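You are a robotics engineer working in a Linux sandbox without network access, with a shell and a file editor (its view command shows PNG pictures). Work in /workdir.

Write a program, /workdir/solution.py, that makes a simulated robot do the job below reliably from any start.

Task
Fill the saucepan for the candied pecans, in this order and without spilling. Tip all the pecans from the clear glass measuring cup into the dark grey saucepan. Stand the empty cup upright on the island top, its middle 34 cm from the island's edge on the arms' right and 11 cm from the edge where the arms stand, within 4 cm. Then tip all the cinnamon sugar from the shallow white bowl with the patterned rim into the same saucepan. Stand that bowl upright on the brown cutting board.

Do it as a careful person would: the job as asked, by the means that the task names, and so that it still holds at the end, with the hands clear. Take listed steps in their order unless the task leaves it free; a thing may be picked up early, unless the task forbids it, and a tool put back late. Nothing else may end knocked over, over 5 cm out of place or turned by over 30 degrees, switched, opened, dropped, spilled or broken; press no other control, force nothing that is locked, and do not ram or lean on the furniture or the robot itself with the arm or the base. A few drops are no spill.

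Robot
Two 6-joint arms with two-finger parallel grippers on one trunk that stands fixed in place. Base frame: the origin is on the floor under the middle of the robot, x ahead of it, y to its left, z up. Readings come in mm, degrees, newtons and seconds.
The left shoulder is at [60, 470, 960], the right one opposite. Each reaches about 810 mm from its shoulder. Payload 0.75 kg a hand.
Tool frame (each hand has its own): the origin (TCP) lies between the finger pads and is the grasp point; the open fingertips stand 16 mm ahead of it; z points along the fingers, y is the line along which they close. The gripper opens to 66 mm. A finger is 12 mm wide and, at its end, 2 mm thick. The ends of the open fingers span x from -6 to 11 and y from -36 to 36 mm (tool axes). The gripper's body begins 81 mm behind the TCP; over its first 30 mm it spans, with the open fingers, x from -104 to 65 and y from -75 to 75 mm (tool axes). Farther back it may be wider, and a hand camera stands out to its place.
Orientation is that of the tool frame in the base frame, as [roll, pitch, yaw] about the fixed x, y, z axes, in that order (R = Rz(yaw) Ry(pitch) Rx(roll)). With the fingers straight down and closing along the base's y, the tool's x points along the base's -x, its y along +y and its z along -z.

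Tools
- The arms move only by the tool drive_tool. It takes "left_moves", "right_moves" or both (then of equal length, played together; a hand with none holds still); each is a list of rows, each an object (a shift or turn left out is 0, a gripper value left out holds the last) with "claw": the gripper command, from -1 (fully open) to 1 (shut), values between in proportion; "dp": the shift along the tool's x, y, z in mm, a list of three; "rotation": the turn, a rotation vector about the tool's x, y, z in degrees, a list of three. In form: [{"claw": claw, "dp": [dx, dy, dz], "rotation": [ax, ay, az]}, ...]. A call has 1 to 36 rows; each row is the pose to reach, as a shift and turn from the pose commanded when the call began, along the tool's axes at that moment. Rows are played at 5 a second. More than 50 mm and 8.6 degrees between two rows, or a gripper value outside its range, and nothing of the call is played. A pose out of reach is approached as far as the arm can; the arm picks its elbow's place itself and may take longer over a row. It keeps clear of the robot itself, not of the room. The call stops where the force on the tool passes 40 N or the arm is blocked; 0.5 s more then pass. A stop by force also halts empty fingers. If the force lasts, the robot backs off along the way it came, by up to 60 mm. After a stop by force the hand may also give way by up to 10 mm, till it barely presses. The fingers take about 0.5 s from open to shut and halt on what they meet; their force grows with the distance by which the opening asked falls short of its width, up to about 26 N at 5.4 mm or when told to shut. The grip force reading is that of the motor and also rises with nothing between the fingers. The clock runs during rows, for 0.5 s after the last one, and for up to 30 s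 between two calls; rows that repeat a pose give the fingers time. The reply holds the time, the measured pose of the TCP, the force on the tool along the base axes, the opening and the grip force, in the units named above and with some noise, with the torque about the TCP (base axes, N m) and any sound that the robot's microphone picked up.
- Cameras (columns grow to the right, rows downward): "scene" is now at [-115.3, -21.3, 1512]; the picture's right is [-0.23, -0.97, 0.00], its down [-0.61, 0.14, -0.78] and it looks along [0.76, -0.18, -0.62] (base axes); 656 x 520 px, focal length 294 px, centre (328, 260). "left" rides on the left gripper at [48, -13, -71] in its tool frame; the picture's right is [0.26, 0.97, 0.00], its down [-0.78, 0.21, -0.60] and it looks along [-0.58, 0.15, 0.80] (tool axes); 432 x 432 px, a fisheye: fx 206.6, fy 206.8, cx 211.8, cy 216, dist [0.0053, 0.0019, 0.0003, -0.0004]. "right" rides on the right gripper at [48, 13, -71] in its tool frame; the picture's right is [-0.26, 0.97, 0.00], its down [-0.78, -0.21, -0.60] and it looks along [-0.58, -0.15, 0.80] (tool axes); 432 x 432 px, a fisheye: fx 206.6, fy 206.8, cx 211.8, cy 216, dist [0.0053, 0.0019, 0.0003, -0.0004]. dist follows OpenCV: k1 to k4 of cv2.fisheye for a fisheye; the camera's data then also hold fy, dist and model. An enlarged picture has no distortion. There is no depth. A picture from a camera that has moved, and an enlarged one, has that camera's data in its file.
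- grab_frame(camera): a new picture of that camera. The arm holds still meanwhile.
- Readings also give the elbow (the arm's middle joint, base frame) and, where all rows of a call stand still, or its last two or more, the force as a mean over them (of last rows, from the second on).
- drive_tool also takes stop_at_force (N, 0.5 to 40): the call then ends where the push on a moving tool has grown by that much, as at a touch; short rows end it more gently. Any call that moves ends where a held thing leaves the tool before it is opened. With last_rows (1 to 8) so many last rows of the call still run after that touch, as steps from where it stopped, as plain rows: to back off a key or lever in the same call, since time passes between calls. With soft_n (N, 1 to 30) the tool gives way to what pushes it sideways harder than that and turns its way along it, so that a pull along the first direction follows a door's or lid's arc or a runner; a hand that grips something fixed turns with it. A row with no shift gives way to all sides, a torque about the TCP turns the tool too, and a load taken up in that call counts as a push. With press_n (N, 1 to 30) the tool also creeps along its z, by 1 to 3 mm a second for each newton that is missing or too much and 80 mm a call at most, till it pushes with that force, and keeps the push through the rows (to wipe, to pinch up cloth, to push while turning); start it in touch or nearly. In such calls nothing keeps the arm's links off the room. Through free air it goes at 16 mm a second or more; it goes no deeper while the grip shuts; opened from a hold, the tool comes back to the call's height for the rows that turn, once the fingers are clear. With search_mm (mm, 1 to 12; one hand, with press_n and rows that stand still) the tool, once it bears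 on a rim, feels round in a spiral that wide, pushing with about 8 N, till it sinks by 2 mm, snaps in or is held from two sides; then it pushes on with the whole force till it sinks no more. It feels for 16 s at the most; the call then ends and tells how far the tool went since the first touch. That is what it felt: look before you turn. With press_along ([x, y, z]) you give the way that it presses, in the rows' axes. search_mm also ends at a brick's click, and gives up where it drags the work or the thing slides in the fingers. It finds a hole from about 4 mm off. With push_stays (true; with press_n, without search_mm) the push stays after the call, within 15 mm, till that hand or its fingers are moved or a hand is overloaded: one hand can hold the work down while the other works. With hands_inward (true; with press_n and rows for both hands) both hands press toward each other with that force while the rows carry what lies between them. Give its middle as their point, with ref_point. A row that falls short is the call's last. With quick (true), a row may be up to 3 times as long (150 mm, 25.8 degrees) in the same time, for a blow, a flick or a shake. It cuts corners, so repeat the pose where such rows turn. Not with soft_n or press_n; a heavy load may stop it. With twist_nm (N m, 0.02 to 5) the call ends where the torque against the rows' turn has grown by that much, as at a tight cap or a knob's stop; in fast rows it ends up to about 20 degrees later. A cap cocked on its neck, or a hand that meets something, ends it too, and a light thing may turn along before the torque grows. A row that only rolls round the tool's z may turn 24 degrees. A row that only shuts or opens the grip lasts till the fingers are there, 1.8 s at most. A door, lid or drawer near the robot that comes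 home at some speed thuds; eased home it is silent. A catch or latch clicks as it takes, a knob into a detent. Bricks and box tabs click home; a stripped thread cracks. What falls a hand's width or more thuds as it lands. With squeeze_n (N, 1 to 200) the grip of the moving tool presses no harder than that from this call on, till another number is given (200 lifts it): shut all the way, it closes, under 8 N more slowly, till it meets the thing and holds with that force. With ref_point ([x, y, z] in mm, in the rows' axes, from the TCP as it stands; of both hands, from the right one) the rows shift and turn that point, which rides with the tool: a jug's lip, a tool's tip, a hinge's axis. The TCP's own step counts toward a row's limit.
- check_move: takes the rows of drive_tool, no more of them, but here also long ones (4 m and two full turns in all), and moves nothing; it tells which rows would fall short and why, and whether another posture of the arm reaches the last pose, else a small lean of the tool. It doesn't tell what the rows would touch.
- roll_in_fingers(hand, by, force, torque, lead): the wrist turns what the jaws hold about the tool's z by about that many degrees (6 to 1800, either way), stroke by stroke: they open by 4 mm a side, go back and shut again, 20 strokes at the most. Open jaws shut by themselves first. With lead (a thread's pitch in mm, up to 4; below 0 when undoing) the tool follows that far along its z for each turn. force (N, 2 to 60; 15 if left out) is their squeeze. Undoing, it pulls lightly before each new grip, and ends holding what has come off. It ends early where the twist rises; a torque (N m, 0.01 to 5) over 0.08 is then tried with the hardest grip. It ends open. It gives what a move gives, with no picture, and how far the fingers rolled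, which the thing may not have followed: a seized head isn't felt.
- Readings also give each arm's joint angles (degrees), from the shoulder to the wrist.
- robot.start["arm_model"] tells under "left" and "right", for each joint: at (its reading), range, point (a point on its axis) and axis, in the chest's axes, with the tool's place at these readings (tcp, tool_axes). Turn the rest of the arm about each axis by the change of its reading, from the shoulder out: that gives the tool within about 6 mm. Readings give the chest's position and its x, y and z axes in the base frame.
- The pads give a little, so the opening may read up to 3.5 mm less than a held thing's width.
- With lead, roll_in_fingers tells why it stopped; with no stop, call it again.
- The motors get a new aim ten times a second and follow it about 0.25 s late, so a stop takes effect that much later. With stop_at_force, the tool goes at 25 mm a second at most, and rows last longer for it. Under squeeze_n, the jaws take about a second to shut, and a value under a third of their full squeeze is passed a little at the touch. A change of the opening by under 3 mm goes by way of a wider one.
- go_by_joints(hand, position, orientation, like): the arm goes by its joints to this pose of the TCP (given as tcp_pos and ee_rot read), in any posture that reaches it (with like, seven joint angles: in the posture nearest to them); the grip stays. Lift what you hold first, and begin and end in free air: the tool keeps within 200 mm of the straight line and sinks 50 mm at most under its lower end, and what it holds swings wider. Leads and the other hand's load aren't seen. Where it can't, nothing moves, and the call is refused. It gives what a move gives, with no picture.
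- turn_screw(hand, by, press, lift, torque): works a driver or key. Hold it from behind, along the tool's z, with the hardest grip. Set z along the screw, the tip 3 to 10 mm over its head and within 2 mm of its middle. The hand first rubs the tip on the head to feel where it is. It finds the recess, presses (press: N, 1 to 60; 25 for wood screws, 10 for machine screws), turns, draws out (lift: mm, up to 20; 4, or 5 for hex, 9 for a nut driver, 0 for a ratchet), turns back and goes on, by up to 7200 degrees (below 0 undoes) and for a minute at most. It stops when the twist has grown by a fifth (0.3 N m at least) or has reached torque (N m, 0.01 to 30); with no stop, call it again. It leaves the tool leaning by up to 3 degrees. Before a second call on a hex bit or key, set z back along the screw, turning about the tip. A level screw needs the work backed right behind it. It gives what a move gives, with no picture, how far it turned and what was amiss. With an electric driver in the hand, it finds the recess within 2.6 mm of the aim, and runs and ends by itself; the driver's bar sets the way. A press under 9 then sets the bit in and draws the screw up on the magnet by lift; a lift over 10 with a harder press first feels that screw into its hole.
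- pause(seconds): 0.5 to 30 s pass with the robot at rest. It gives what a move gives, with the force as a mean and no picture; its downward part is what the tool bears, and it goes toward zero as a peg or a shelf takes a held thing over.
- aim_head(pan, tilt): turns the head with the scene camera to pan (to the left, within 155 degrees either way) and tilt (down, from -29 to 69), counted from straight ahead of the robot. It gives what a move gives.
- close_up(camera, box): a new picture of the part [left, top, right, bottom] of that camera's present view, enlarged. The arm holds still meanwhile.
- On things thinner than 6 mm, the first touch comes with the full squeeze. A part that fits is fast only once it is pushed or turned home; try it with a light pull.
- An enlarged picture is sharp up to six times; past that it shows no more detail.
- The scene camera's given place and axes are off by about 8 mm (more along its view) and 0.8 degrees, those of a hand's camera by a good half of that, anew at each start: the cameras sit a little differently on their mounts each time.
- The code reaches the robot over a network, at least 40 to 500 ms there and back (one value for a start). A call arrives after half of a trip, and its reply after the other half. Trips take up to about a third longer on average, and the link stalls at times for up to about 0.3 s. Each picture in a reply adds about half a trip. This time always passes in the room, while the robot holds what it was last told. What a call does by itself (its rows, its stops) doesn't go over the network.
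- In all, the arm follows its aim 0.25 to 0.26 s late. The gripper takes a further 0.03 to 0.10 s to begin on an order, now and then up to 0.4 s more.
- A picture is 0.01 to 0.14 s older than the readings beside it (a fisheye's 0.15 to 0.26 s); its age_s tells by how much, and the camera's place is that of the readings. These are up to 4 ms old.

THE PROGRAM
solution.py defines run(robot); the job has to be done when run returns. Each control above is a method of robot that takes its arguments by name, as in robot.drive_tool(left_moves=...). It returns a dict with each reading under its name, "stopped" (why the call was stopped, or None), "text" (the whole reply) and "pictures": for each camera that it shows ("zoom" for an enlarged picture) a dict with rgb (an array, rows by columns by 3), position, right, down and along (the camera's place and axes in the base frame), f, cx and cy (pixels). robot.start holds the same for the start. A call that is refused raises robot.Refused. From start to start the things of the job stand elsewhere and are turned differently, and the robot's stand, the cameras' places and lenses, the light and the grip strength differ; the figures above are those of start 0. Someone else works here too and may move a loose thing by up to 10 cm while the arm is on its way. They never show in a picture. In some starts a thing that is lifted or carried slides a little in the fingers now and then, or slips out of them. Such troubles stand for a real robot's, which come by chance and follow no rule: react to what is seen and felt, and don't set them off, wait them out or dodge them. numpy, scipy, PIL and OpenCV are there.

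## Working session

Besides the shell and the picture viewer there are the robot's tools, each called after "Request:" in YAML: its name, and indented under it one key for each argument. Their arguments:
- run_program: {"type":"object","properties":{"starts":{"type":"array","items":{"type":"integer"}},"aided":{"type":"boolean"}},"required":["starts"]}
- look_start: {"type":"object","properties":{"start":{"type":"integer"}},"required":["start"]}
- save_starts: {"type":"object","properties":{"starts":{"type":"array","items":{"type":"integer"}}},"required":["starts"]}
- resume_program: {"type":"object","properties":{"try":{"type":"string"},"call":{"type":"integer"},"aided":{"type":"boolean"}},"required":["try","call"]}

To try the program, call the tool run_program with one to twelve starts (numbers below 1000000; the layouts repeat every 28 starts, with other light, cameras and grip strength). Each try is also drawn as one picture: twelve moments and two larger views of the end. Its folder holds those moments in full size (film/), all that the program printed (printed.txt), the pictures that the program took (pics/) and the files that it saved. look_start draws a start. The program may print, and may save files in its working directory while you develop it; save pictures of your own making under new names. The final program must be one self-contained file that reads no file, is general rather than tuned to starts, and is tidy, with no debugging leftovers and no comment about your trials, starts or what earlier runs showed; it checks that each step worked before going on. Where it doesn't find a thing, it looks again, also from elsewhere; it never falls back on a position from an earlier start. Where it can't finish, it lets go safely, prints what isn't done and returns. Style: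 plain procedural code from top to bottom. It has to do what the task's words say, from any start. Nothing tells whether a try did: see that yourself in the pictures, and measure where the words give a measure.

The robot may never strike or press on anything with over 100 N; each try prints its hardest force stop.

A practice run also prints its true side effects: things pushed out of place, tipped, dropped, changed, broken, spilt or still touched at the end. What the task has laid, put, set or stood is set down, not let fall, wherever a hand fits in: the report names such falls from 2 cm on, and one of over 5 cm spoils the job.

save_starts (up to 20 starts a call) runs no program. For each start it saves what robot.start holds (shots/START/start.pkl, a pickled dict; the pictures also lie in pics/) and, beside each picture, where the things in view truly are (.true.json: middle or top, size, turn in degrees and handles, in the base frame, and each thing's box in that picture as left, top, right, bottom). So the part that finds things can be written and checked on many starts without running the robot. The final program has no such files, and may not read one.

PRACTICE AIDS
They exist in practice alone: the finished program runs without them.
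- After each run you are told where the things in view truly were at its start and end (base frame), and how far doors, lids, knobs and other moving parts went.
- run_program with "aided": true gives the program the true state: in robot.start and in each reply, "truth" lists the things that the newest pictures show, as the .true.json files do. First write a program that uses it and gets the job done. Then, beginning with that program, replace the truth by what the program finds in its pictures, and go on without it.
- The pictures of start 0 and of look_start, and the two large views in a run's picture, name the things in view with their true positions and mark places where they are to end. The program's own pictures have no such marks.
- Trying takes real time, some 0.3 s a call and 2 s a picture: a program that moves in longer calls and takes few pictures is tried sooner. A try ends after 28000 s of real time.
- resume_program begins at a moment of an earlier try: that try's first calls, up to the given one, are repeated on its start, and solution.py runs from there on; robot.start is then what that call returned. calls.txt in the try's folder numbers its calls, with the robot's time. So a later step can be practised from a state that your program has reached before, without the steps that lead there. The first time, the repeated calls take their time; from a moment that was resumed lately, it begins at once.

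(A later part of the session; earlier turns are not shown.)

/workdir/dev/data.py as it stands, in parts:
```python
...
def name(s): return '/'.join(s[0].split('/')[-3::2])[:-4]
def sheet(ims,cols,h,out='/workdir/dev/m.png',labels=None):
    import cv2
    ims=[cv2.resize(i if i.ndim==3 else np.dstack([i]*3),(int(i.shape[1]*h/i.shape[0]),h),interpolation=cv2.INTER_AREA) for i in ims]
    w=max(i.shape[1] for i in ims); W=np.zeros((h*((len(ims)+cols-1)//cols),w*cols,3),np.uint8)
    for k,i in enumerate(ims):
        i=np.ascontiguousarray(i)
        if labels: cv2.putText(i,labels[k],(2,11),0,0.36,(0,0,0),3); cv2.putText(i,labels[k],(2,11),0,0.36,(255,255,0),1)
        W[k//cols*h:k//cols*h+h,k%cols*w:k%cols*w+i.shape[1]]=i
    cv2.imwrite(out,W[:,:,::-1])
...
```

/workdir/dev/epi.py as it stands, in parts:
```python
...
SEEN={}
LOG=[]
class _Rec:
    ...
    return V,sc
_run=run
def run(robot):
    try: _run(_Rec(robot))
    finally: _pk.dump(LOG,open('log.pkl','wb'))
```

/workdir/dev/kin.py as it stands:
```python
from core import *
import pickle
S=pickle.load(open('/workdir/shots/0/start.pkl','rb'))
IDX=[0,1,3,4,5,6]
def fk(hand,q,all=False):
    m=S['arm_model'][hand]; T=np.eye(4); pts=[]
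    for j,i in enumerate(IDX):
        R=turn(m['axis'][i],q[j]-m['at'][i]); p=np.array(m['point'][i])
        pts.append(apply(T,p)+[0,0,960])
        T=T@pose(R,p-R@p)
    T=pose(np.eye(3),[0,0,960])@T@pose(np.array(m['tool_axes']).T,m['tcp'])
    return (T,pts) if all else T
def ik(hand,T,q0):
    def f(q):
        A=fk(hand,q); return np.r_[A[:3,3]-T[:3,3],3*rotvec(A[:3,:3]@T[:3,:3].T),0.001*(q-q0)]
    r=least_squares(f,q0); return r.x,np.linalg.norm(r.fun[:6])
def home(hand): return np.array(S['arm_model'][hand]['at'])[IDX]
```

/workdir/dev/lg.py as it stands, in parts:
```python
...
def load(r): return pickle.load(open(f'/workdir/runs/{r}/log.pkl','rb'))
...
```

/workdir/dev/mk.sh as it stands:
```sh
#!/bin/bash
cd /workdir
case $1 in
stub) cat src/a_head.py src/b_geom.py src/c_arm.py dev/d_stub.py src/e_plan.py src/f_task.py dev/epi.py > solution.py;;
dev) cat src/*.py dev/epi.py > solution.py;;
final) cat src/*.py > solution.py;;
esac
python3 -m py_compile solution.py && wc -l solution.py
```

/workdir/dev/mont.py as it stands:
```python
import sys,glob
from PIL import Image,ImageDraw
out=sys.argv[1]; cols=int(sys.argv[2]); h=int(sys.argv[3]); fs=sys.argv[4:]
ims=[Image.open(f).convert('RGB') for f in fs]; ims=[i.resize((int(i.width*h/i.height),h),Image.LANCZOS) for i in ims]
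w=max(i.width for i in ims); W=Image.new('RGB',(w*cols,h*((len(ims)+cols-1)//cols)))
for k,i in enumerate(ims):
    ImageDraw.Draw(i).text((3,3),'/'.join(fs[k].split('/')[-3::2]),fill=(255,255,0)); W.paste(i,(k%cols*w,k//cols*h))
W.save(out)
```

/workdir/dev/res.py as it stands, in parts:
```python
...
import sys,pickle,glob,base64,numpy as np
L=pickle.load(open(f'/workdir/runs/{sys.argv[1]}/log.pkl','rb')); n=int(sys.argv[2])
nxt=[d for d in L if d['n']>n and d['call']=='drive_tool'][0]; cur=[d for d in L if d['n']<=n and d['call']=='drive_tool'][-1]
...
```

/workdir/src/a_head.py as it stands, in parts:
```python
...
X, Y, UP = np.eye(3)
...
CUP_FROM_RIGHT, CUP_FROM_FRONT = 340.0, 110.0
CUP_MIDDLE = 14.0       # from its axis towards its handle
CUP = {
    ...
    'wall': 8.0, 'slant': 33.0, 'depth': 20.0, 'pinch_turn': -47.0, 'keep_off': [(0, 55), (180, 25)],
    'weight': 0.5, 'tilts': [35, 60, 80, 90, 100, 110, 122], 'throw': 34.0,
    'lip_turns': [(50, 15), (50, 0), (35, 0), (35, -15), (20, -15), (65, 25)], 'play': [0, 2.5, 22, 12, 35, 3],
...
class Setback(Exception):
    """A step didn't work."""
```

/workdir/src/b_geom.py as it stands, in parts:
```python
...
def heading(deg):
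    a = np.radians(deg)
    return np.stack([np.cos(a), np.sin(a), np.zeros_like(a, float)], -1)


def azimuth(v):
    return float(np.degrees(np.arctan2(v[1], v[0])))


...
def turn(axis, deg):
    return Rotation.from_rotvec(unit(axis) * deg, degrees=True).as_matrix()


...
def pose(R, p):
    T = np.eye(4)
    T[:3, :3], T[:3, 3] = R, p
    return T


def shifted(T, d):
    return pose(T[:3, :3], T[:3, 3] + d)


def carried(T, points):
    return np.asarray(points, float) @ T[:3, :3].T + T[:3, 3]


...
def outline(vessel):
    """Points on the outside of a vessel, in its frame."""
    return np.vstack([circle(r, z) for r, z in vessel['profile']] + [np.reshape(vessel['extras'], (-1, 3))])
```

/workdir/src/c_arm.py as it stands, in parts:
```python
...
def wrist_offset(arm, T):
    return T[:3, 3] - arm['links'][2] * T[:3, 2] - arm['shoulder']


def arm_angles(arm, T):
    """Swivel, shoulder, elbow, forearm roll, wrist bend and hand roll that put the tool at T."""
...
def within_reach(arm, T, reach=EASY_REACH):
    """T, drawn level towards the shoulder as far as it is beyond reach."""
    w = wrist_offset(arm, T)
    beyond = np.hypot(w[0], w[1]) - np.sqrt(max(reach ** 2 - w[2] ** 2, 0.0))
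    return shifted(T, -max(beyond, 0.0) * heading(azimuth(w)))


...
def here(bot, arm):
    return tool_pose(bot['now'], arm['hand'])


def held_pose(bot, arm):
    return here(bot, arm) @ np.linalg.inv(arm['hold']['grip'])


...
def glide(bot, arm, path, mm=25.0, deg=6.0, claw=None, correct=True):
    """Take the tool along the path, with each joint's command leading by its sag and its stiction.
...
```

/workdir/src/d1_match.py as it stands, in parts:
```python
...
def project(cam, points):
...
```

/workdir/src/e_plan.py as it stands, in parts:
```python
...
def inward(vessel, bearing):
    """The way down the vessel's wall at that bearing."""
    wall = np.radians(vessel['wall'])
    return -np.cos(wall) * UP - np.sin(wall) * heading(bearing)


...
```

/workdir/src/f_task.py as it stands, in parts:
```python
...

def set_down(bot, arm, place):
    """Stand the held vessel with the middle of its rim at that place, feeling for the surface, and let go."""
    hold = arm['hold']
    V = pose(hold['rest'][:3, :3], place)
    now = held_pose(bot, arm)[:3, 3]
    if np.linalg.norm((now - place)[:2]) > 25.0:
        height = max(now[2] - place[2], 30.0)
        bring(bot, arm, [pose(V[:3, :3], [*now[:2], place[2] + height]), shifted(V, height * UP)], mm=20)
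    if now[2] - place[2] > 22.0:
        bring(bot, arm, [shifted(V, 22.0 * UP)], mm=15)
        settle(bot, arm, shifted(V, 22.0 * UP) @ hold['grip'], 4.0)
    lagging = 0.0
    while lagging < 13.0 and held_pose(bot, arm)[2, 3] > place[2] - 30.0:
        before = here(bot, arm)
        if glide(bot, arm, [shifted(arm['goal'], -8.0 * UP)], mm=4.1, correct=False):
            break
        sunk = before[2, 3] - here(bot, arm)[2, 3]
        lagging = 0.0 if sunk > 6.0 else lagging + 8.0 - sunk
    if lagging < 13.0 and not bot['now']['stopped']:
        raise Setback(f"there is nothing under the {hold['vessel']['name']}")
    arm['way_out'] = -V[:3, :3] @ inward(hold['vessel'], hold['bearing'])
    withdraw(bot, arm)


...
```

View /workdir/runs/024_start31/film.png

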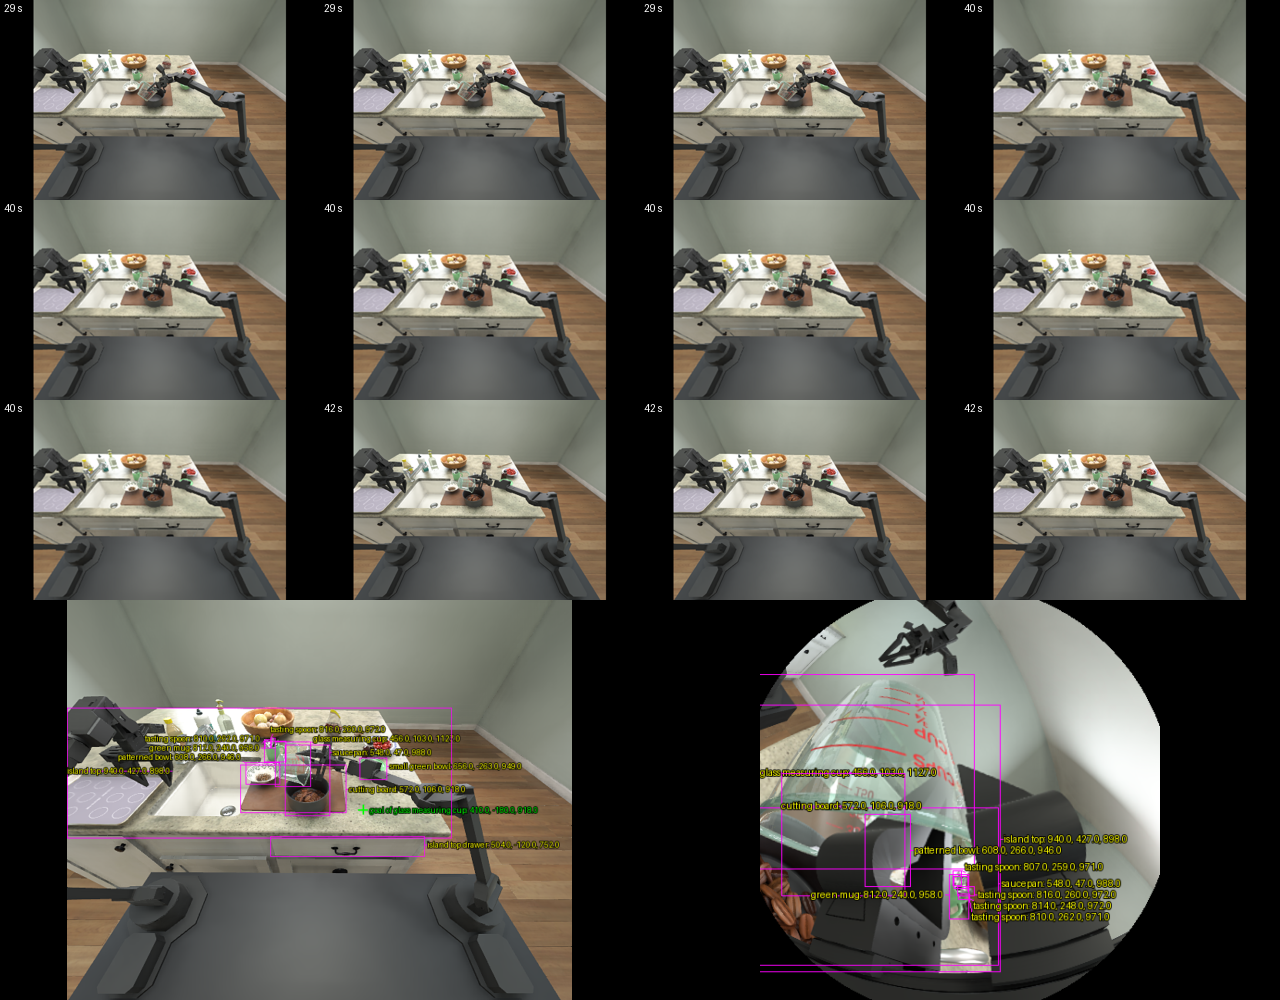

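```bash
cd /workdir; python3 dev/lg.py 021_start1 | grep -n "" | sed -n '58,112p' | cut -d: -f2- | cut -c1-200
```

```text
57    pic zoom pick_up>hover_over>find  [0.67 [500 240 971] yaw0 tilt0]
58 t87 pick_up>hover_over p[ 443  268 1062] sag[ 0.   0.6 -0.3  0. ] F[2 1 8] w33.0 V[505 238 946] y83 t0 z[921 970]  
59    pic left pick_up>hover_over>see_vessel  [0.39 [506 242 958] yaw0 tilt2]
60 t90 pick_up p[422 287 995] sag[ 2.4  0.8  0.1 -1.9] F[12 -7  3] w33.0 V[505 238 946] y83 t0 z[921 970]  
61    pic left pick_up>see_vessel  [0.41 [506 241 957] yaw0 tilt3]
62 t91 pick_up>settle p[424 282 989] sag[ 0.9  0.4 -0.8 -2.4] F[-11   7  -5] w33.0 V[505 238 946] y83 t0 z[921 970]  
63 t92 pick_up p[444 274 958] sag[ 0.8  0.6 -0.7 -2.3] F[-10   6  -1] w33.0 V[505 238 946] y83 t0 z[921 970]  
64 t94 pick_up p[450 269 949] sag[-0.3  1.   0.  -2.5] F[0 0 5] w33.0 V[505 238 946] y83 t0 z[921 970]  
65 t95 pick_up>set_claw p[451 268 950] sag[-0.1  0.7  0.2 -1.9] F[ 1 -1  6] w4.2 V[504 239 946] y84 t1 z[920 972]  
66    pic left pick_up>measure_grip  [0.38 [507 241 960] yaw1 tilt3] d16 y-2 h1 t1 s-1 [1.01 [506 241 960] yaw1 tilt2] d16 y-2 h0 t0 s-1
67 t98 lift p[448 269 972] sag[-0.1  0.7  0.2 -1.9] F[ -1   1 -13] w4.2 V[501 239 967] y83 t1 z[941 992]  
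68    pic left lift>measure_grip  [0.98 [503 241 982] yaw0 tilt3] d17 y-2 h1 t0 s-2
69 t100 lift p[ 451  269 1004] sag[-0.2  0.8 -0.9  0.7] F[  1   0 -13] w4.2 V[505 239 999] y83 t1 z[ 973 1025]  
70    pic left lift>measure_grip  [0.99 [ 506  241 1014] yaw0 tilt4] d16 y-2 h1 t1 s-1
71 t102 lift p[ 451  269 1036] sag[ 1.4  1.  -0.6 -1.9] F[ -1   0 -12] w4.6 V[492 243 965] y81 t41 z[ 881 1049]  
72    pic left lift>measure_grip  [0.18 [ 510  234 1040] yaw-10 tilt21] d9 y-0 h1 t-22 s-7
73 t105 let_go p[450 271 985] sag[ 1.2  0.8 -0.9 -1.2] F[1 0 7] w4.0 V[518 233 949] y88 t6 z[915 982]  
74    pic left let_go>measure_grip  [0.52 [514 240 973] yaw5 tilt12] d4 y-1 h10 t3 s-3
75 t107 let_go>set_down p[451 270 975] sag[ 0.3  0.2 -1.4 -1.6] F[ 0 -2 10] w4.2 V[522 232 946] y89 t0 z[921 970]  
76 t108 let_go>set_down p[452 269 974] sag[ 0.3  0.2 -1.4 -1.6] F[-1  1 15] w4.2 V[524 231 946] y89 t1 z[919 973]  
77 t109 let_go>set_down p[451 269 961] sag[ 0.3  0.2 -1.4 -1.6] F[ 0  0 11] w4.8 V[526 231 953] y89 t17 z[ 900 1007]  
78 t110 let_go>set_down p[450 269 956] sag[ 0.3  0.2 -1.4 -1.6] F[-2  2 -2] w0.0 V[542 223 946] y90 t0 z[921 970] stopped in row 1 (left hand): the held thing left the tool; the commanded pose is now 
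79 t111 let_go>set_down>withdraw p[450 269 955] sag[ 0.   0.6 -0.3  0. ] F[-1  0 -8] w0.0 V[542 223 946] y90 t0 z[921 970]  
80 t113 let_go>set_down>withdraw>set_claw p[450 269 956] sag[ 0.   0.6 -0.3  0. ] F[ 0 -1 -1] w33.0 V[542 223 946] y90 t0 z[921 970]  
81 t115 let_go>set_down>withdraw p[438 276 980] sag[ 0.   0.6 -0.3  0. ] F[11 -6 -2] w33.0 V[542 223 946] y90 t0 z[921 970]  
82 t116 let_go>set_down>withdraw p[ 422  284 1007] sag[-1.1  0.2 -0.1  0.9] F[ 2  0 -8] w33.0 V[542 223 946] y90 t0 z[921 970]  
83 t117 let_go>set_down>withdraw p[ 421  282 1101] sag[-0.9 -0.  -0.4 -0.3] F[ 0 -1 -9] w33.0 V[542 223 946] y90 t0 z[921 970]  
84 t120 let_go p[ 300  468 1162] sag[-1.8 -0.4 -0.8  0.7] F[ 0  0 -9] w33.0 V[542 223 946] y90 t0 z[921 970]  
85    pic scene find  [0.42 [570 114 921] yaw-0 tilt0]
86    pic zoom pick_up>hover_over>find  [0.63 [536 225 972] yaw0 tilt0]
87 t124 pick_up>hover_over p[ 480  254 1056] sag[-1.4 -0.1  0.9  1.8] F[ 3 -1  7] w33.0 V[542 223 946] y90 t0 z[921 970]  
88    pic left pick_up>hover_over>see_vessel  [0.44 [544 227 958] yaw0 tilt2]
89 t126 pick_up p[457 270 996] sag[-0.5  0.5  0.2  0.4] F[14 -7  2] w33.0 V[542 223 946] y90 t0 z[921 970]  
90    pic left pick_up>see_vessel  [0.42 [543 226 957] yaw0 tilt3]
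91 t128 pick_up>settle p[461 267 989] sag[-0.3 -0.1 -0.8  0.2] F[-12   7  -5] w33.0 V[542 223 946] y90 t0 z[921 970]  
92 t129 pick_up p[481 258 960] sag[ 0.2  0.1 -0.8 -0.2] F[-13   4  -1] w33.0 V[542 223 946] y90 t0 z[921 970]  
93 t131 pick_up p[487 256 945] sag[-0.3  0.5  0.6  0.5] F[ 2 -1  7] w33.0 V[542 223 946] y90 t0 z[921 970]  
94 t132 pick_up>set_claw p[488 256 948] sag[-0.7  0.7  0.9 -0.6] F[0 0 6] w3.8 V[538 224 946] y90 t0 z[921 971]  
95    pic left pick_up>measure_grip  [0.43 [542 226 958] yaw-1 tilt2] d15 y-3 h-0 t-1 s1 [1.02 [541 226 959] yaw-2 tilt2] d16 y-3 h-0 t-1 s1
96 t135 lift p[488 255 971] sag[-0.7  0.7  0.9 -0.6] F[  0   1 -12] w3.8 V[540 224 966] y91 t3 z[936 995]  
97    pic left lift>measure_grip  [0.96 [543 226 979] yaw-0 tilt5] d17 y-2 h2 t-1 s1
98 t137 lift p[ 487  255 1005] sag[-1.7  1.   0.4  0.3] F[  0   2 -11] w3.8 V[ 539  225 1002] y92 t1 z[ 976 1028]  
99    pic left lift>measure_grip  [0.98 [ 541  227 1016] yaw0 tilt3] d17 y-2 h2 t-1 s1
100 t139 lift p[ 488  252 1033] sag[-0.1  0.9  0.3 -1.5] F[  0  -2 -12] w3.8 V[ 539  222 1031] y91 t0 z[1006 1056]  
101    pic left lift>measure_grip  [0.97 [ 542  223 1045] yaw0 tilt3] d17 y-2 h2 t-1 s1
102 t141 lift p[ 487  255 1064] sag[ 1.8  1.   0.5 -1.1] F[  0   0 -13] w3.8 V[ 538  225 1062] y91 t0 z[1037 1087]  
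103    pic left lift>measure_grip  [0.97 [ 541  226 1076] yaw0 tilt3] d17 y-2 h2 t-1 s1
104    pic zoom tip_out>find  [0.91 [ 454   50 1006] yaw0 tilt0]
105 t145 tip_out p[ 365  142 1080] sag[ 1.4  0.7  0.4 -0. ] F[ -7  17 -12] w3.8 V[ 422  135 1069] y115 t15 z[1022 1116]  
106    pic left tip_out>measure_grip  [0.62 [ 426  135 1087] yaw24 tilt18] d18 y-2 h3 t-1 s1
107 t149 tip_out p[ 396  160 1090] sag[ 1.4  1.2  1.4 -0.4] F[-10  16 -11] w3.8 V[ 450  140 1075] y99 t33 z[1005 1145]  
108    pic left tip_out>measure_grip  [0.83 [ 454  134 1089] yaw6 tilt36] d17 y-1 h2 t-1 s1
109    pic zoom tip_out>pan_has_moved  [0.72 [ 452   51 1006] yaw0 tilt0] [0.72 [ 451   51 1006] yaw0 tilt0]
110 t154 tip_out p[ 432  154 1104] sag[ 1.5  0.9  0.4 -0.2] F[-6  7 -4] w3.8 V[ 477  121 1083] y78 t52 z[1001 1165]  
111 t162 tip_out p[ 450  112 1138] sag[ 1.5  0.9  0.4 -0.2] F[ 10 -19   1] w3.8 V[ 479   70 1107] y-40 t89 z[1023 1191]  
```

```bash
cd /workdir; cat runs/019_start30/printed.txt | head; tail -5 runs/019_start30/calls.txt; ls runs/019_start30; cat dev/scan.py; cat dev/ends.py
```

```text
Setback: the left arm was stopped in row 11 (left hand): the held thing left the tool; the commanded pose is now the measured one.
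Setback: the left arm was stopped in row 4 (left hand): the force on the tool passed its limit at 40 N (the readings are from after the stop); the commanded pose is now the measured one.
Setback: the left arm was stopped in row 3 (left hand): the force on the tool passed its limit at 40 N (the readings are from after the stop); the commanded pose is now the measured one.
Setback: the left arm was stopped in row 4 (left hand): the force on the tool passed its limit at 40 N (the readings are from after the stop); the commanded pose is now the measured one.
Setback: the left arm was stopped in row 3 (left hand): the force on the tool passed its limit at 40 N (the readings are from after the stop); the commanded pose is now the measured one.
Setback: the bowl is prying the fingers apart.
Giving up, as the bowl has had all its attempts. Not done: tip the cinnamon sugar into the saucepan; stand the bowl on the cutting board.
160 183.1 s drive_tool
161 184.2 s drive_tool
162 185.6 s drive_tool
163 187.2 s drive_tool
164 189.4 s drive_tool
calls.txt
film
film.png
log.pkl
pics
printed.txt
solution.py
from kin import *
exec(open('expc.py').read())
def joints(hand,T):
    sh=np.array([60,470 if hand=='left' else -470,960.]); L1,L2=305.8,300
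    z=T[:3,2]; w=T[:3,3]-199.7*z-sh; D=np.linalg.norm(w)
    out=unit([w[0],w[1],0]); side=np.cross(UP,out)
    e=np.arcsin(w[2]/D)-np.arccos(np.clip((D*D+L2*L2-L1*L1)/(2*D*L2),-1,1))
    f=np.cos(e)*out+np.sin(e)*UP; dn=np.cross(side,f)
    bend=np.degrees(np.arccos(z@f)); roll=np.degrees(np.arctan2(z@side,z@dn))
    ax=unit(np.cross(f,z)); tw=np.degrees(np.arctan2(ax@T[:3,0],ax@T[:3,1]))
    return D,roll,bend,tw
HAND=np.array([[x,y,z] for x in(-30,30) for y in (-75,-38,0,38,75) for z in(-81,-111)]+[[65,y,z] for y in(-25,25) for z in(-60,-95)]+[[x,y,z] for x,z in((-104,-81),(-135,-110),(-135,-160)) for y in(-28,28)]+[[x,y,z] for x in(-40,40) for y in(-40,40) for z in(-150,-200,-235)]+[[x,y,-50] for x in(-18,18) for y in(-42,42)],float)
def ring(r,z,n=36): a=np.linspace(0,2*np.pi,n,endpoint=False); return np.c_[r*np.cos(a),r*np.sin(a),z+0*a]
CUP=np.vstack([ring(56-14*s,-93*s) for s in np.linspace(0,1,8)]+[[[-r,0,z] for r,z in((70,-15),(85,-20),(96,-35),(98,-60))]])
BOWL=np.vstack([ring(r,z) for r,z in((78,0),(68,-13),(57,-26),(42,-40),(33,-49))])
def floor(P,pan):
    d=P[:,:2]-pan[:2]; r=np.linalg.norm(d,axis=1)
    h=np.where((r>70)&(r<110),1006.,np.where(r<=70,990,975))
    h=np.where((np.abs(d[:,1])<40)&(d[:,0]>80)&(d[:,0]<290),np.minimum(1056,1006+(d[:,0]-80)*0.55),h)
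    return h
def plan(hand,G,shape,r,lipaz,d,pan,tilts,short,clear=22):
    out=[]; lip=r*heading(lipaz)
    for th in tilts:
        R=turn(heading(d+90),th)@turn(UP,d-lipaz)
        L=pan-short*heading(d); V=pose(R,L-R@lip); T=V@G
        P=np.vstack([apply(V,shape),apply(T,HAND)])
        up=(floor(P,pan)+clear-P[:,2]).max()
        out.append((shifted(T,[0,0,up]),up))
    return out
if __name__=='__main__':
  import sys
  for a in (30,40):
    G=grasp(np.zeros(3),53,-115,8,a,14,-1,4)
    for pan in ([510,97],[460,47],[460,-53]):
        pan=np.array([*pan,1006.]); al=azimuth(pan-[60,-470,0]); res=[]
        for psi in (0,15,30,45,65):
            for dd in range(-180,-59,10):
                p=plan('right',G,CUP,55,65-psi,al+dd,pan,(40,55,70,85,100,120),25)
                J=np.array([joints('right',T) for T,_ in p])
                if J[:,0].max()<600: res.append((psi,dd,J[:,0].max().round(),J[:,2].min().round(),J[:,2].max().round(),J[[0,-1],1].round().tolist(),J[[0,-1],3].round().tolist(),[round(u) for _,u in p]))
        print('a',a,'pan',pan)
        res=[r for r in res if r[3]>12]
        for psi in (0,15,30,45,65):
            rr=sorted([r for r in res if r[0]==psi],key=lambda r:r[2])
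            if rr: print('  ',*rr[0],' dd range',min(r[1] for r in rr),max(r[1] for r in rr))
from data import *
import sys
ims=[];L=[]
for r in sorted([os.path.basename(p) for p in glob.glob(f'/workdir/runs/{sys.argv[1]}_*')],key=lambda r:int(r.split('start')[1])):
    P=sorted(glob.glob(f'/workdir/runs/{r}/pics/*_scene.png'))[-1]; c=ds.cam(P)
    Z=sorted(glob.glob(f'/workdir/runs/{r}/pics/*_zoom.png'))[-1]
    u=project(c,[520,30,950]).astype(int); k=c['f']/290
    ims+=[c['rgb'][int(u[1]-60*k):int(u[1]+60*k),int(u[0]-125*k):int(u[0]+125*k)]]; L+=[r]
ims=[cv2.resize(i,(625,300),interpolation=cv2.INTER_CUBIC) for i in ims]
sheet(ims,3,300,labels=L)
```

```bash
cd /workdir; cat > dev/goal.py <<'E'
import sys,os
sys.argv=[sys.argv[0]]+sys.argv[1:]
exec(open('/workdir/dev/lg.py').read().split("if __name__")[0])
SH={4:(0,-100),16:(0,-100),19:(0,-100),26:(0,-100),10:(50,50),17:(0,50),20:(50,-50)}
rows=[]
for r in sorted([os.path.basename(p) for a in sys.argv[1:] for p in glob.glob(f'/workdir/runs/{a}_*')],key=lambda r:int(r.split('start')[1])):
    L=load(r); n=int(r.split('start')[1]); goal=np.array([410,-180])+SH.get(n%28,(0,0)); S={}; out={}
    for d in L:
        for t in d.get('truth') or []:
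            if 'centre' in t: S[t['name']]=t
        c=S.get('glass measuring cup')
        for f in d.get('fits',[]):
            if f['evidence']=='pale_stone': out.setdefault('lm',[]).append((carried(f['V'],[110,340,0])[:2]-goal).round().astype(int).tolist())
            if f['evidence']=='glass_edges' and 'check_placed' in f['stack']: out['head']=(f['V'][:2,3]+14*f['V'][:2,0]-c['centre'][:2]).round().astype(int).tolist(); out['end']=(np.array(c['centre'][:2])-goal).astype(int).tolist(); out['yaw']=c['yaw']
            if f['evidence']=='glass_edges' and 'see_vessel' in f['stack']: out['hand']=(f['V'][:2,3]+18*f['V'][:2,0]-c['centre'][:2]).round().astype(int).tolist()
            if f['evidence']=='dark_grey' and 'find' in f['stack']: out.setdefault('pan',[]).append((f['V'][:2,3]-np.array(S['saucepan']['centre'][:2])+[88.5,0]).round().astype(int).tolist())
        if 'withdraw' in d['stack'] and 'rel' not in out and 'let_go' not in d['stack']: out['rel']=(np.array(c['centre'][:2])-goal).astype(int).tolist()
    print(r,out); rows.append(out['end'])
rows=np.array(rows); print(rows.mean(0).round(1),rows.std(0).round(1),np.linalg.norm(rows,axis=1).max().round())
E
python3 dev/goal.py 020 021
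```

```text
020_start0 {'lm': [[-7, -13], [5, 6]], 'hand': [6, 0], 'pan': [[0, 11], [0, 11]], 'rel': [-4, 19], 'head': [6, 2], 'end': [-2, 21], 'yaw': -71.0}
021_start1 {'lm': [[20, 3], [0, 0]], 'hand': [1, -3], 'pan': [[-6, 3], [-5, 3]], 'rel': [-2, 7], 'head': [-1, -5], 'end': [-1, 6], 'yaw': -88.0}
021_start2 {'lm': [[3, -28], [2, -7]], 'hand': [6, -2], 'pan': [[-3, 1], [-2, 1]], 'rel': [-6, 4], 'head': [3, -8], 'end': [-5, 5], 'yaw': -71.0}
021_start3 {'lm': [[-11, 8], [3, -2]], 'hand': [4, -2], 'pan': [[-5, 4], [-5, 4]], 'rel': [-3, 4], 'head': [4, -9], 'end': [-2, 4], 'yaw': -78.0}
021_start4 {'lm': [[-8, -6], [3, 12]], 'hand': [3, -1], 'pan': [[-1, 11], [0, 11]], 'rel': [-6, 25], 'head': [0, 3], 'end': [-2, 25], 'yaw': -71.0}
021_start5 {'lm': [[-10, 25], [0, 13]], 'hand': [3, 0], 'pan': [[-6, 9], [-5, 10]], 'rel': [-6, 20], 'head': [2, -1], 'end': [-3, 19], 'yaw': -72.0}
021_start6 {'lm': [[-5, -26], [-2, -8]], 'hand': [1, -3], 'pan': [[-11, -1], [-13, -1]], 'rel': [-8, -2], 'head': [-5, -10], 'end': [-4, -2], 'yaw': -86.0}
021_start9 {'lm': [[11, 1], [6, -3]], 'hand': [5, 0], 'pan': [[-2, -1], [-1, -1]], 'rel': [2, 4], 'head': [7, -10], 'end': [2, 3], 'yaw': -86.0}
021_start10 {'lm': [[1, -16], [-5, 2]], 'hand': [4, -4], 'pan': [[-6, 3], [-6, 2]], 'rel': [-13, 10], 'head': [1, -5], 'end': [-13, 10], 'yaw': -68.0}
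020_start17 {'lm': [[4, 11], [1, 8], [0, 8]], 'hand': [2, -3], 'pan': [[-7, 6], [-6, 5], [-6, 5]], 'rel': [-6, 16], 'head': [-1, -3], 'end': [-3, 17], 'yaw': -78.0}
021_start20 {'lm': [[9, 1], [-2, -2]], 'hand': [3, -1], 'pan': [[-5, 0], [-5, 0]], 'rel': [-4, -3], 'head': [1, -10], 'end': [-4, -4], 'yaw': -86.0}
021_start30 {'lm': [[-14, 3], [-1, 7]], 'hand': [2, -4], 'pan': [[-3, 9], [-3, 9]], 'rel': [-7, 19], 'head': [2, -1], 'end': [-6, 18], 'yaw': -74.0}
021_start31 {'lm': [[-2, 22], [5, 15]], 'hand': [5, 1], 'pan': [[1, 12], [2, 12]], 'rel': [-2, 20], 'head': [8, 1], 'end': [0, 22], 'yaw': -69.0}
021_start45 {'lm': [[-7, 1], [-1, 2]], 'hand': [4, -4], 'pan': [[-6, 2], [-5, 2]], 'rel': [-1, 12], 'head': [-1, -6], 'end': [-1, 11], 'yaw': -80.0}
[-3.1 11.1] [3.4 9. ] 25.0
```

```bash
cd /workdir; python3 dev/lg.py 019_start30 | cut -c1-190 | sed -n '48,85p'
```

```text
47 t62 set_down p[ 368 -177  987] sag[ 0.8  1.1 -0.2  1.8] F[ 0  0 15] w5.8 V[ 407 -166  968] y-61 t9 z[ 909 1026]  
48 t63 set_down p[ 370 -175  984] sag[ 0.8  1.1 -0.2  1.8] F[ 0  2 22] w5.6 V[ 410 -164  968] y-60 t11 z[ 910 1025]  
49 t63 set_down>withdraw p[ 370 -175  985] sag[ 0.   0.6 -0.3  0. ] F[-1  1 -1] w5.6 V[ 410 -164  968] y-60 t11 z[ 910 1025]  
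50 t65 set_down>withdraw>set_claw p[ 370 -176  985] sag[ 0.   0.6 -0.3  0. ] F[4 4 2] w32.8 V[ 407 -160  963] y-50 t3 z[ 913 1013]  
51 t66 set_down>withdraw p[ 366 -177 1009] sag[ 0.   0.6 -0.3  0. ] F[  0   0 -10] w32.8 V[ 405 -161  961] y-50 t0 z[ 915 1008]  
52 t68 set_down>withdraw p[ 361 -172 1045] sag[-1.1  0.2 -0.9  3.5] F[  0   0 -10] w32.8 V[ 405 -161  961] y-50 t0 z[ 915 1008]  
53 t69 set_down>withdraw p[ 359 -173 1099] sag[-2.4  0.3 -0.2  4.3] F[ 1  1 -9] w32.8 V[ 405 -161  961] y-50 t0 z[ 915 1008]  
54 t72  p[ 302 -470 1162] sag[-3.  -0.1 -1.5  3.1] F[ 1  2 -9] w32.8 V[ 405 -161  961] y-50 t0 z[ 915 1008]  
55    pic scene check_placed 
56    pic zoom check_placed>zoom 
57    pic zoom pick_up>hover_over>find_vessel>zoom 
58 t75 pick_up>hover_over p[ 524  274 1058] sag[ 0.   0.6 -0.3  0. ] F[-13   6  -4] w33.0 V[584 250 946] y175 t0 z[921 970]  
59    pic left pick_up>hover_over>see_vessel 
60    pic zoom pick_up>align_cameras>zoom 
61 t76 pick_up p[ 496  290 1004] sag[ 2.9  0.7 -0.  -1.5] F[16 -6  2] w33.0 V[584 250 946] y175 t0 z[921 970]  
62    pic left pick_up>see_vessel 
63 t77 pick_up>settle p[500 289 994] sag[ 1.8  0.4  0.2 -1.2] F[-6  2  2] w33.0 V[584 250 946] y175 t0 z[921 970]  
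64 t79 pick_up p[519 280 966] sag[ 1.   0.6 -0.2 -1.6] F[-13   5   0] w33.0 V[584 250 946] y175 t0 z[921 970]  
65 t80 pick_up p[526 276 953] sag[ 0.2  0.6 -0.3 -2. ] F[-12   6   0] w33.0 V[584 250 946] y175 t0 z[921 970]  
66 t82 pick_up>set_claw p[527 275 954] sag[-0.5  0.7 -0.3 -0.8] F[-11   5   0] w3.4 V[583 244 949] y168 t7 z[912 986]  
67    pic left pick_up>measure_grip 
68 t83 lift p[525 275 977] sag[-0.5  0.7 -0.3 -0.8] F[  2   0 -12] w3.4 V[580 245 971] y168 t7 z[ 935 1007]  
69    pic left lift>measure_grip 
70 t84 lift p[ 525  276 1011] sag[ 0.5  1.3  0.2 -0.9] F[  0  -2 -12] w3.4 V[ 581  247 1006] y168 t7 z[ 968 1043]  
71    pic left lift>measure_grip 
72 t85 lift p[ 526  276 1042] sag[ 0.5  1.2 -0.7 -1.2] F[  2   0 -12] w3.4 V[ 582  247 1037] y168 t7 z[1000 1074]  
73    pic left lift>measure_grip 
74 t87 lift p[ 526  275 1072] sag[ 0.6  1.1 -0.8 -1.4] F[  1   0 -12] w3.4 V[ 582  246 1067] y168 t7 z[1030 1104]  
75    pic left lift>measure_grip 
76    pic zoom tip_out>find_pan>zoom 
77 t90 tip_out p[ 362  141 1081] sag[ 0.6  1.2 -0.2 -0.6] F[-2  2  1] w0.0 V[467 182 958] y-136 t36 z[ 876 1040] PAN[547  46 988] y2 stopped in row 11 (left hand): the held thing left the to
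78 t91 let_go>withdraw p[ 363  142 1081] sag[ 0.   0.6 -0.3  0. ] F[-4  4 -7] w0.0 V[467 182 958] y-136 t36 z[ 876 1040]  
79 t93 let_go>withdraw>set_claw p[ 363  142 1082] sag[ 0.   0.6 -0.3  0. ] F[-3  4 -5] w33.0 V[467 182 958] y-136 t36 z[ 876 1040]  
80 t94 let_go>withdraw p[ 351  147 1106] sag[ 0.   0.6 -0.3  0. ] F[ 2 -2 -7] w33.0 V[467 182 958] y-136 t36 z[ 876 1040]  
81 t95 let_go>withdraw p[ 332  156 1131] sag[-2.2  0.6  1.1  0.4] F[ 0  2 -8] w33.0 V[467 182 958] y-136 t36 z[ 876 1040]  
82 t96 let_go>withdraw p[ 328  156 1131] sag[-1.7  0.3  0.3 -0.7] F[ -7  13 -11] w33.0 V[467 182 958] y-136 t36 z[ 876 1040]  
83 t99 let_go p[ 304  472 1153] sag[-0.8 -0.2 -0.2  0.5] F[12 -1  8] w33.0 V[467 182 958] y-136 t36 z[ 876 1040]  
84    pic zoom pick_up>hover_over>find_vessel>zoom 
```

```bash
cd /workdir; python3 - <<'E'
import re
p='src/a_head.py'; s=open(p).read()
s=s.replace("CUP_MIDDLE = 14.0 ","CUP_MIDDLE = 18.0 ").replace("'throw': 34.0","'throw': 44.0")
open(p,'w').write(s)
p='src/f_task.py'; s=open(p).read()
old=s[s.index("    lagging = 0.0\n"):s.index("    arm['way_out'] = -V[:3, :3] @ inward(hold['vessel'], hold['bearing'])\n    withdraw")]
new='''    feel_for_surface(bot, arm, place[2] - hold['vessel']['height'])
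'''
s=s.replace(old,new)
s=s.replace('''def set_down(bot, arm, place):''','''def feel_for_surface(bot, arm, level):
    """Lower the held vessel till the hand stops following. Near the surface's level, less proof of that is enough."""
    vessel, lagging = arm['hold']['vessel'], 0.0
    while held_pose(bot, arm)[2, 3] > level + vessel['height'] - 30.0:
        before = here(bot, arm)
        if glide(bot, arm, [shifted(arm['goal'], -8.0 * UP)], mm=4.1, correct=False):
            return
        sunk = before[2, 3] - here(bot, arm)[2, 3]
        lagging = 0.0 if sunk > 6.0 else lagging + 8.0 - sunk
        if lagging > (6.0 if carried(held_pose(bot, arm), outline(vessel))[:, 2].min() < level + 6.0 else 13.0):
            return
    raise Setback(f"there is nothing under the {vessel['name']}")


def set_down(bot, arm, place):''')
open(p,'w').write(s)
p='dev/epi.py'; s=open(p).read()
s=s[:s.index("_run=run")]+'''_run=run
ARMS={}
_da=describe_arm
def describe_arm(start,hand):
    ARMS[hand]=_da(start,hand); return ARMS[hand]
def _inspect(robot):
    bot={'robot':robot,'now':robot.pause(seconds=0.5)}
    pan=np.array(SEEN['saucepan']['centre'][:2]+[0.])-[88.5,0,0]
    for hand,off in (('right',(50,-60,1165)),('left',(130,100,1165))):
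        arm=ARMS.get(hand) or _da(robot.start,hand); p=pan+off
        R=turn(UP,azimuth(p-arm['shoulder']))@turn(Y,125.0)@turn(UP,180.0)
        if arm_angles(arm,pose(R,p))[5]>170 or True:
            T=within_reach(arm,pose(R,p),550.)
            e=Rotation.from_matrix(R).as_euler('xyz',degrees=True).tolist()
            try:
                robot.go_by_joints(hand=hand,position=shifted(T,-100*heading(azimuth(p-arm['shoulder']))+30*UP)[:3,3].tolist(),orientation=e)
                robot.go_by_joints(hand=hand,position=T[:3,3].tolist(),orientation=e)
                c=robot.grab_frame(camera=hand)['pictures'][hand]; cv2.imwrite(f'inspect_{hand}.png',c['rgb'][...,::-1]); _pk.dump(c,open(f'inspect_{hand}.pkl','wb'))
                robot.go_by_joints(hand=hand,position=shifted(T,-220*heading(azimuth(p-arm['shoulder']))+30*UP)[:3,3].tolist(),orientation=e)
            except robot.Refused as x: print('inspect',hand,x)
def run(robot):
    try: _run(_Rec(robot))
    finally: _pk.dump(LOG,open('log.pkl','wb'))
    if 'saucepan' in SEEN: _inspect(robot)
'''
open(p,'w').write(s)
E
python3 - <<'E'
exec(''.join(open(f'/workdir/src/{f}.py').read() for f in ('a_head','b_geom','c_arm','e_plan')))
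for hand,sy,p in (('right',-470,(510,-13,1165)),('left',470,(590,147,1165))):
    arm={'shoulder':np.array([60,sy,960.]),'links':[305.8,300,199.7]}; p=np.array(p,float)
    for roll in (0,180,90,-90):
        R=turn(UP,azimuth(p-arm['shoulder']))@turn(Y,125.0)@turn(UP,roll)
        print(hand,roll,arm_angles(arm,pose(R,p)).round(),np.linalg.norm(wrist_offset(arm,pose(R,p))).round(),(R@[-.58,0,.8]).round(2))
E
```

```text
right 0 [45. 52. 37. -0. 50.  0.] 575.0 [0.69 0.7  0.02]
right 180 [ 45.  52.  37.   0.  50. 180.] 575.0 [ 0.23  0.23 -0.93]
right 90 [45. 52. 37.  0. 50. 90.] 575.0 [ 0.87  0.06 -0.46]
right -90 [ 45.  52.  37.  -0.  50. -90.] 575.0 [ 0.05  0.87 -0.46]
left 0 [-31.  58.  46.  -0.  47.   0.] 558.0 [ 0.84 -0.51  0.02]
left 180 [-31.  58.  46.  -0.  47. 180.] 558.0 [ 0.28 -0.17 -0.93]
left 90 [-31.  58.  46.   0.  47.  90.] 558.0 [ 0.26 -0.84 -0.46]
left -90 [-31.  58.  46.  -0.  47. -90.] 558.0 [ 0.86  0.15 -0.46]
```

```bash
cd /workdir; sed -i 's/@turn(UP,180.0)/@turn(UP,-155.0 if hand=="right" else 155.0)/' dev/epi.py; dev/mk.sh dev
```

```text
932 solution.py
```

Request:
run_program:
  starts: [31,48]
  aided: true

```text
start 31: the program ran to its end; ended at 178 s after 115 calls; force stops 0; side effects: none; picture: runs/025_start31/film.png
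truly, at the start (base frame, mm): glass measuring cup middle [484.0, -179.0, 961.0], turned -75.0 degrees; saucepan middle [548.0, 47.0, 988.0], turned 0.0 degrees; island top middle [940.0, 427.0, 898.0], turned 90.0 degrees; patterned bowl middle [608.0, 266.0, 946.0], turned 85.0 degrees
truly, at the end (base frame, mm): glass measuring cup middle [407.0, -166.0, 961.0], turned -68.0 degrees; saucepan middle [548.0, 47.0, 988.0], turned 0.0 degrees; island top middle [940.0, 427.0, 898.0], turned 90.0 degrees; patterned bowl middle [613.0, 267.0, 946.0], turned 85.0 degrees; cutting board middle [572.0, 106.0, 918.0], turned 89.0 degrees; sugar spoon middle [656.0, -235.0, 962.0], turned -88.0 degrees; small green bowl middle [656.0, -263.0, 949.0], turned 90.0 degrees; tasting spoon middle [807.0, 259.0, 971.0], turned 101.0 degrees
truly, parts that move: island top drawer slides from 0 (shut) to 390 (open) mm: 0 at the start, 0 to 0 on the way, 0 at the end

start 48: the program ran to its end; ended at 208 s after 117 calls; force stops 0; side effects: none; picture: runs/025_start48/film.png
truly, at the start (base frame, mm): glass measuring cup middle [534.0, -229.0, 961.0], turned -75.0 degrees; saucepan middle [598.0, -3.0, 988.0], turned 0.0 degrees; island top middle [990.0, 377.0, 898.0], turned 90.0 degrees; patterned bowl middle [546.0, 199.0, 946.0], turned -170.0 degrees
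truly, at the end (base frame, mm): glass measuring cup middle [453.0, -239.0, 961.0], turned -79.0 degrees; saucepan middle [598.0, -3.0, 988.0], turned 0.0 degrees; island top middle [990.0, 377.0, 898.0], turned 90.0 degrees; patterned bowl middle [551.0, 199.0, 946.0], turned -166.0 degrees; cutting board top [622.0, 56.0, 921.0], turned 90.0 degrees; cutting board middle [622.0, 56.0, 918.0], turned 89.0 degrees; sugar spoon middle [706.0, -285.0, 962.0], turned -88.0 degrees; small green bowl middle [706.0, -313.0, 949.0], turned 90.0 degrees
truly, parts that move: island top drawer slides from 0 (shut) to 390 (open) mm: 0 at the start, 0 to 0 on the way, 0 at the end
```

```bash
cd /workdir; cat runs/025_*/printed.txt; ls runs/025_start31; cat > dev/insp.py <<'E'
"""insp.py NNN..: rectified top views of the pan's surroundings from both hands' inspection pictures"""
import sys,glob,pickle,os,numpy as np,cv2
exec(''.join(open(f'/workdir/src/{f}.py').read() for f in ('a_head','b_geom','c_arm','d1_match')))
rs=sorted([p for a in sys.argv[1:] for p in glob.glob(f'/workdir/runs/{a}_*')],key=lambda r:int(r.split('start')[1])); ims=[]
for r in rs:
    for h in ('right','left'):
        f=f'{r}/inspect_{h}.pkl'; im=np.zeros((300,300,3),np.uint8)
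        if os.path.exists(f):
            c=pickle.load(open(f,'rb')); L=pickle.load(open(r+'/log.pkl','rb'))
            pan=np.array([t for t in L[0]['truth'] if t['name']=='saucepan'][0]['centre'])-[88.5,0,0]
            g=np.linspace(230,-230,300); x,y=np.meshgrid(g+pan[0]+30,g+pan[1]+(-30 if h=='right' else 60),indexing='ij')
            im=cv2.remap(c['rgb'],project(c,np.dstack([x,y,0*x+925])).astype(np.float32),None,cv2.INTER_CUBIC)[...,::-1].copy()
        cv2.putText(im,r.split('start')[1]+h[0],(3,14),0,.5,(0,255,255),1); ims.append(im)
while len(ims)%6: ims.append(0*ims[0])
cv2.imwrite('/workdir/dev/m.png',np.vstack([np.hstack(ims[i:i+6]) for i in range(0,len(ims),6)]))
E
python3 dev/insp.py 025
```

```text
calls.txt
film
film.png
inspect_left.pkl
inspect_left.png
inspect_right.pkl
inspect_right.png
log.pkl
pics
printed.txt
solution.py
```

View /workdir/dev/m.png

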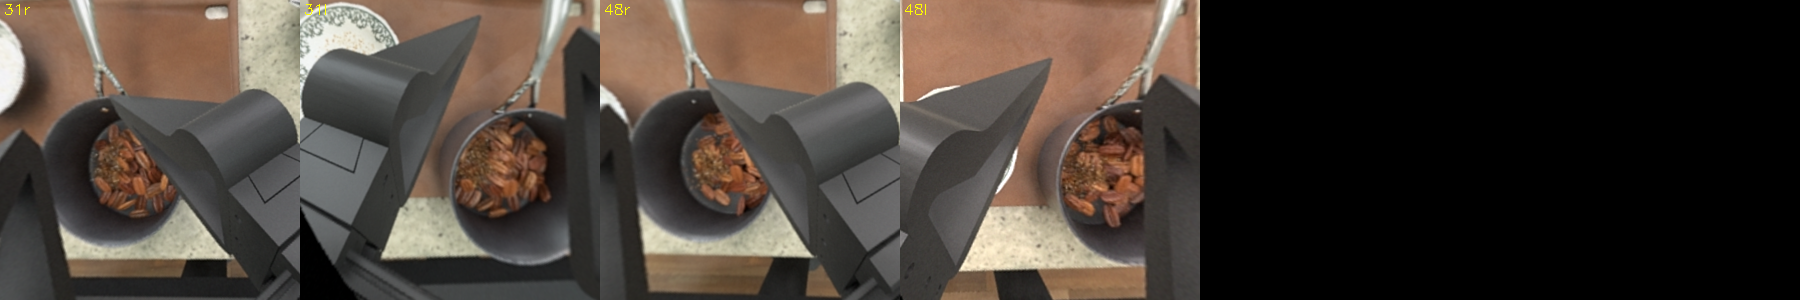

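```bash
cd /workdir; python3 dev/mont.py dev/m.png 3 560 runs/025_start31/inspect_left.png $(ls runs/025_start31/pics/*_zoom.png | tail -1) $(ls runs/025_start48/pics/*_zoom.png | tail -1)
```

```text
(no output)
```

View /workdir/dev/m.png

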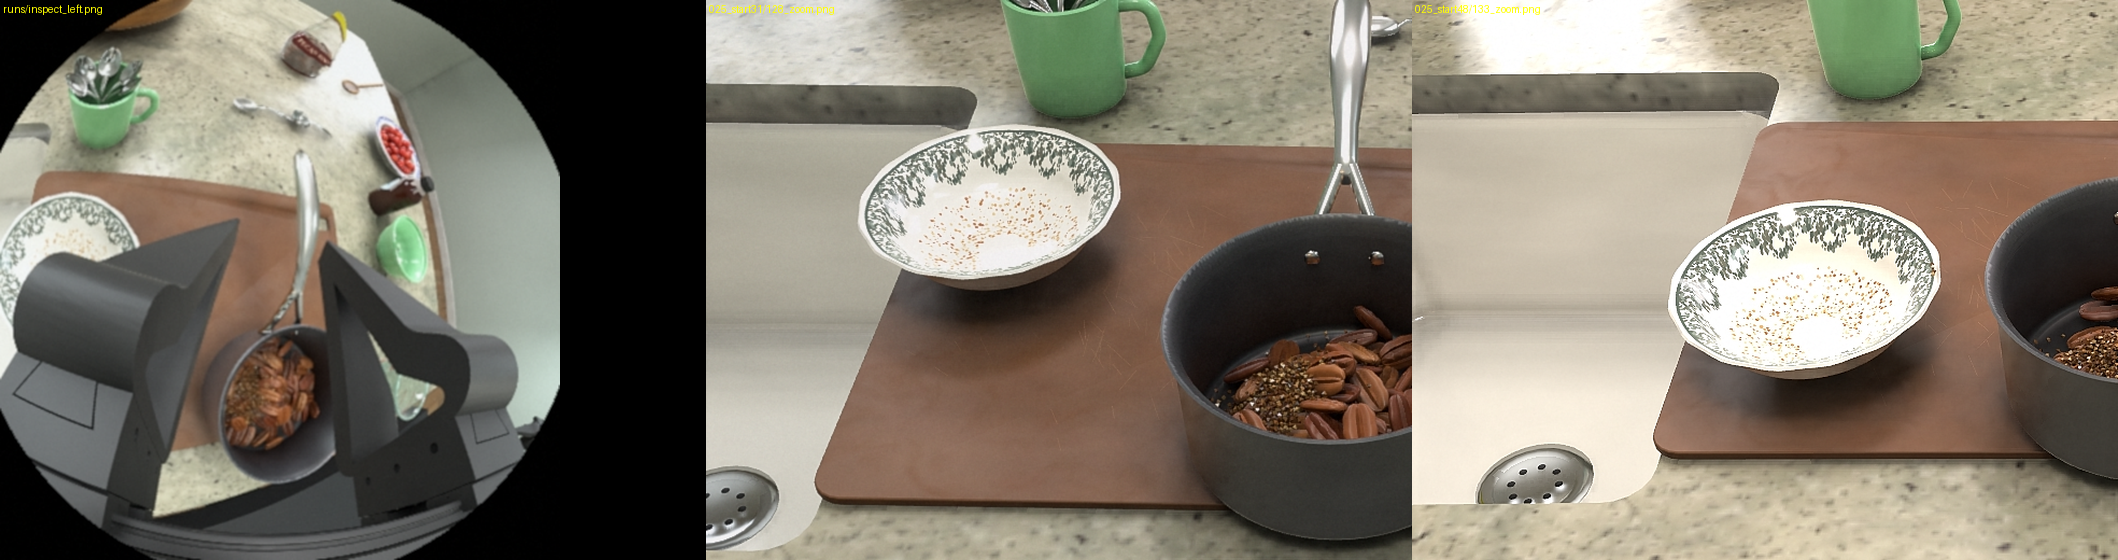

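```bash
cd /workdir; python3 - <<'E'
import sys,pickle,glob,os
sys.argv=['x']
exec(open('/workdir/dev/lg.py').read().split("if __name__")[0])
fs=[]
for r in ['025_start31','025_start48','021_start10','021_start4','020_start17','021_start5']:
    L=load(r); P=sorted(glob.glob(f'runs/{r}/pics/*.png')); pics=[d for d in L if d['call'] in('grab_frame','close_up') ]
    zs=[p for p in P if 'zoom' in p]; zd=[d for d in L if d['call']=='close_up']
    k=[i for i,d in enumerate(zd) if d['stack'] and d['stack'][-1] in('f','tip_out') and 'head_picture' not in d['stack']]
    print(r,len(zs),len(zd),k)
    fs.append(zs[k[-1]])
    if r=='025_start31':
        k=[i for i,d in enumerate(zd) if 'hover_over' in d['stack']]; first=zs[k[-1]]; last=zs[-1]
os.system('python3 dev/mont.py dev/m.png 4 400 '+' '.join([first,last]+fs))
E
```

```text
025_start31 11 11 [4, 9]
025_start48 11 11 [4, 9]
021_start10 11 11 [4, 9]
021_start4 11 11 [4, 9]
020_start17 15 15 [8, 13]
021_start5 11 11 [4, 9]
```

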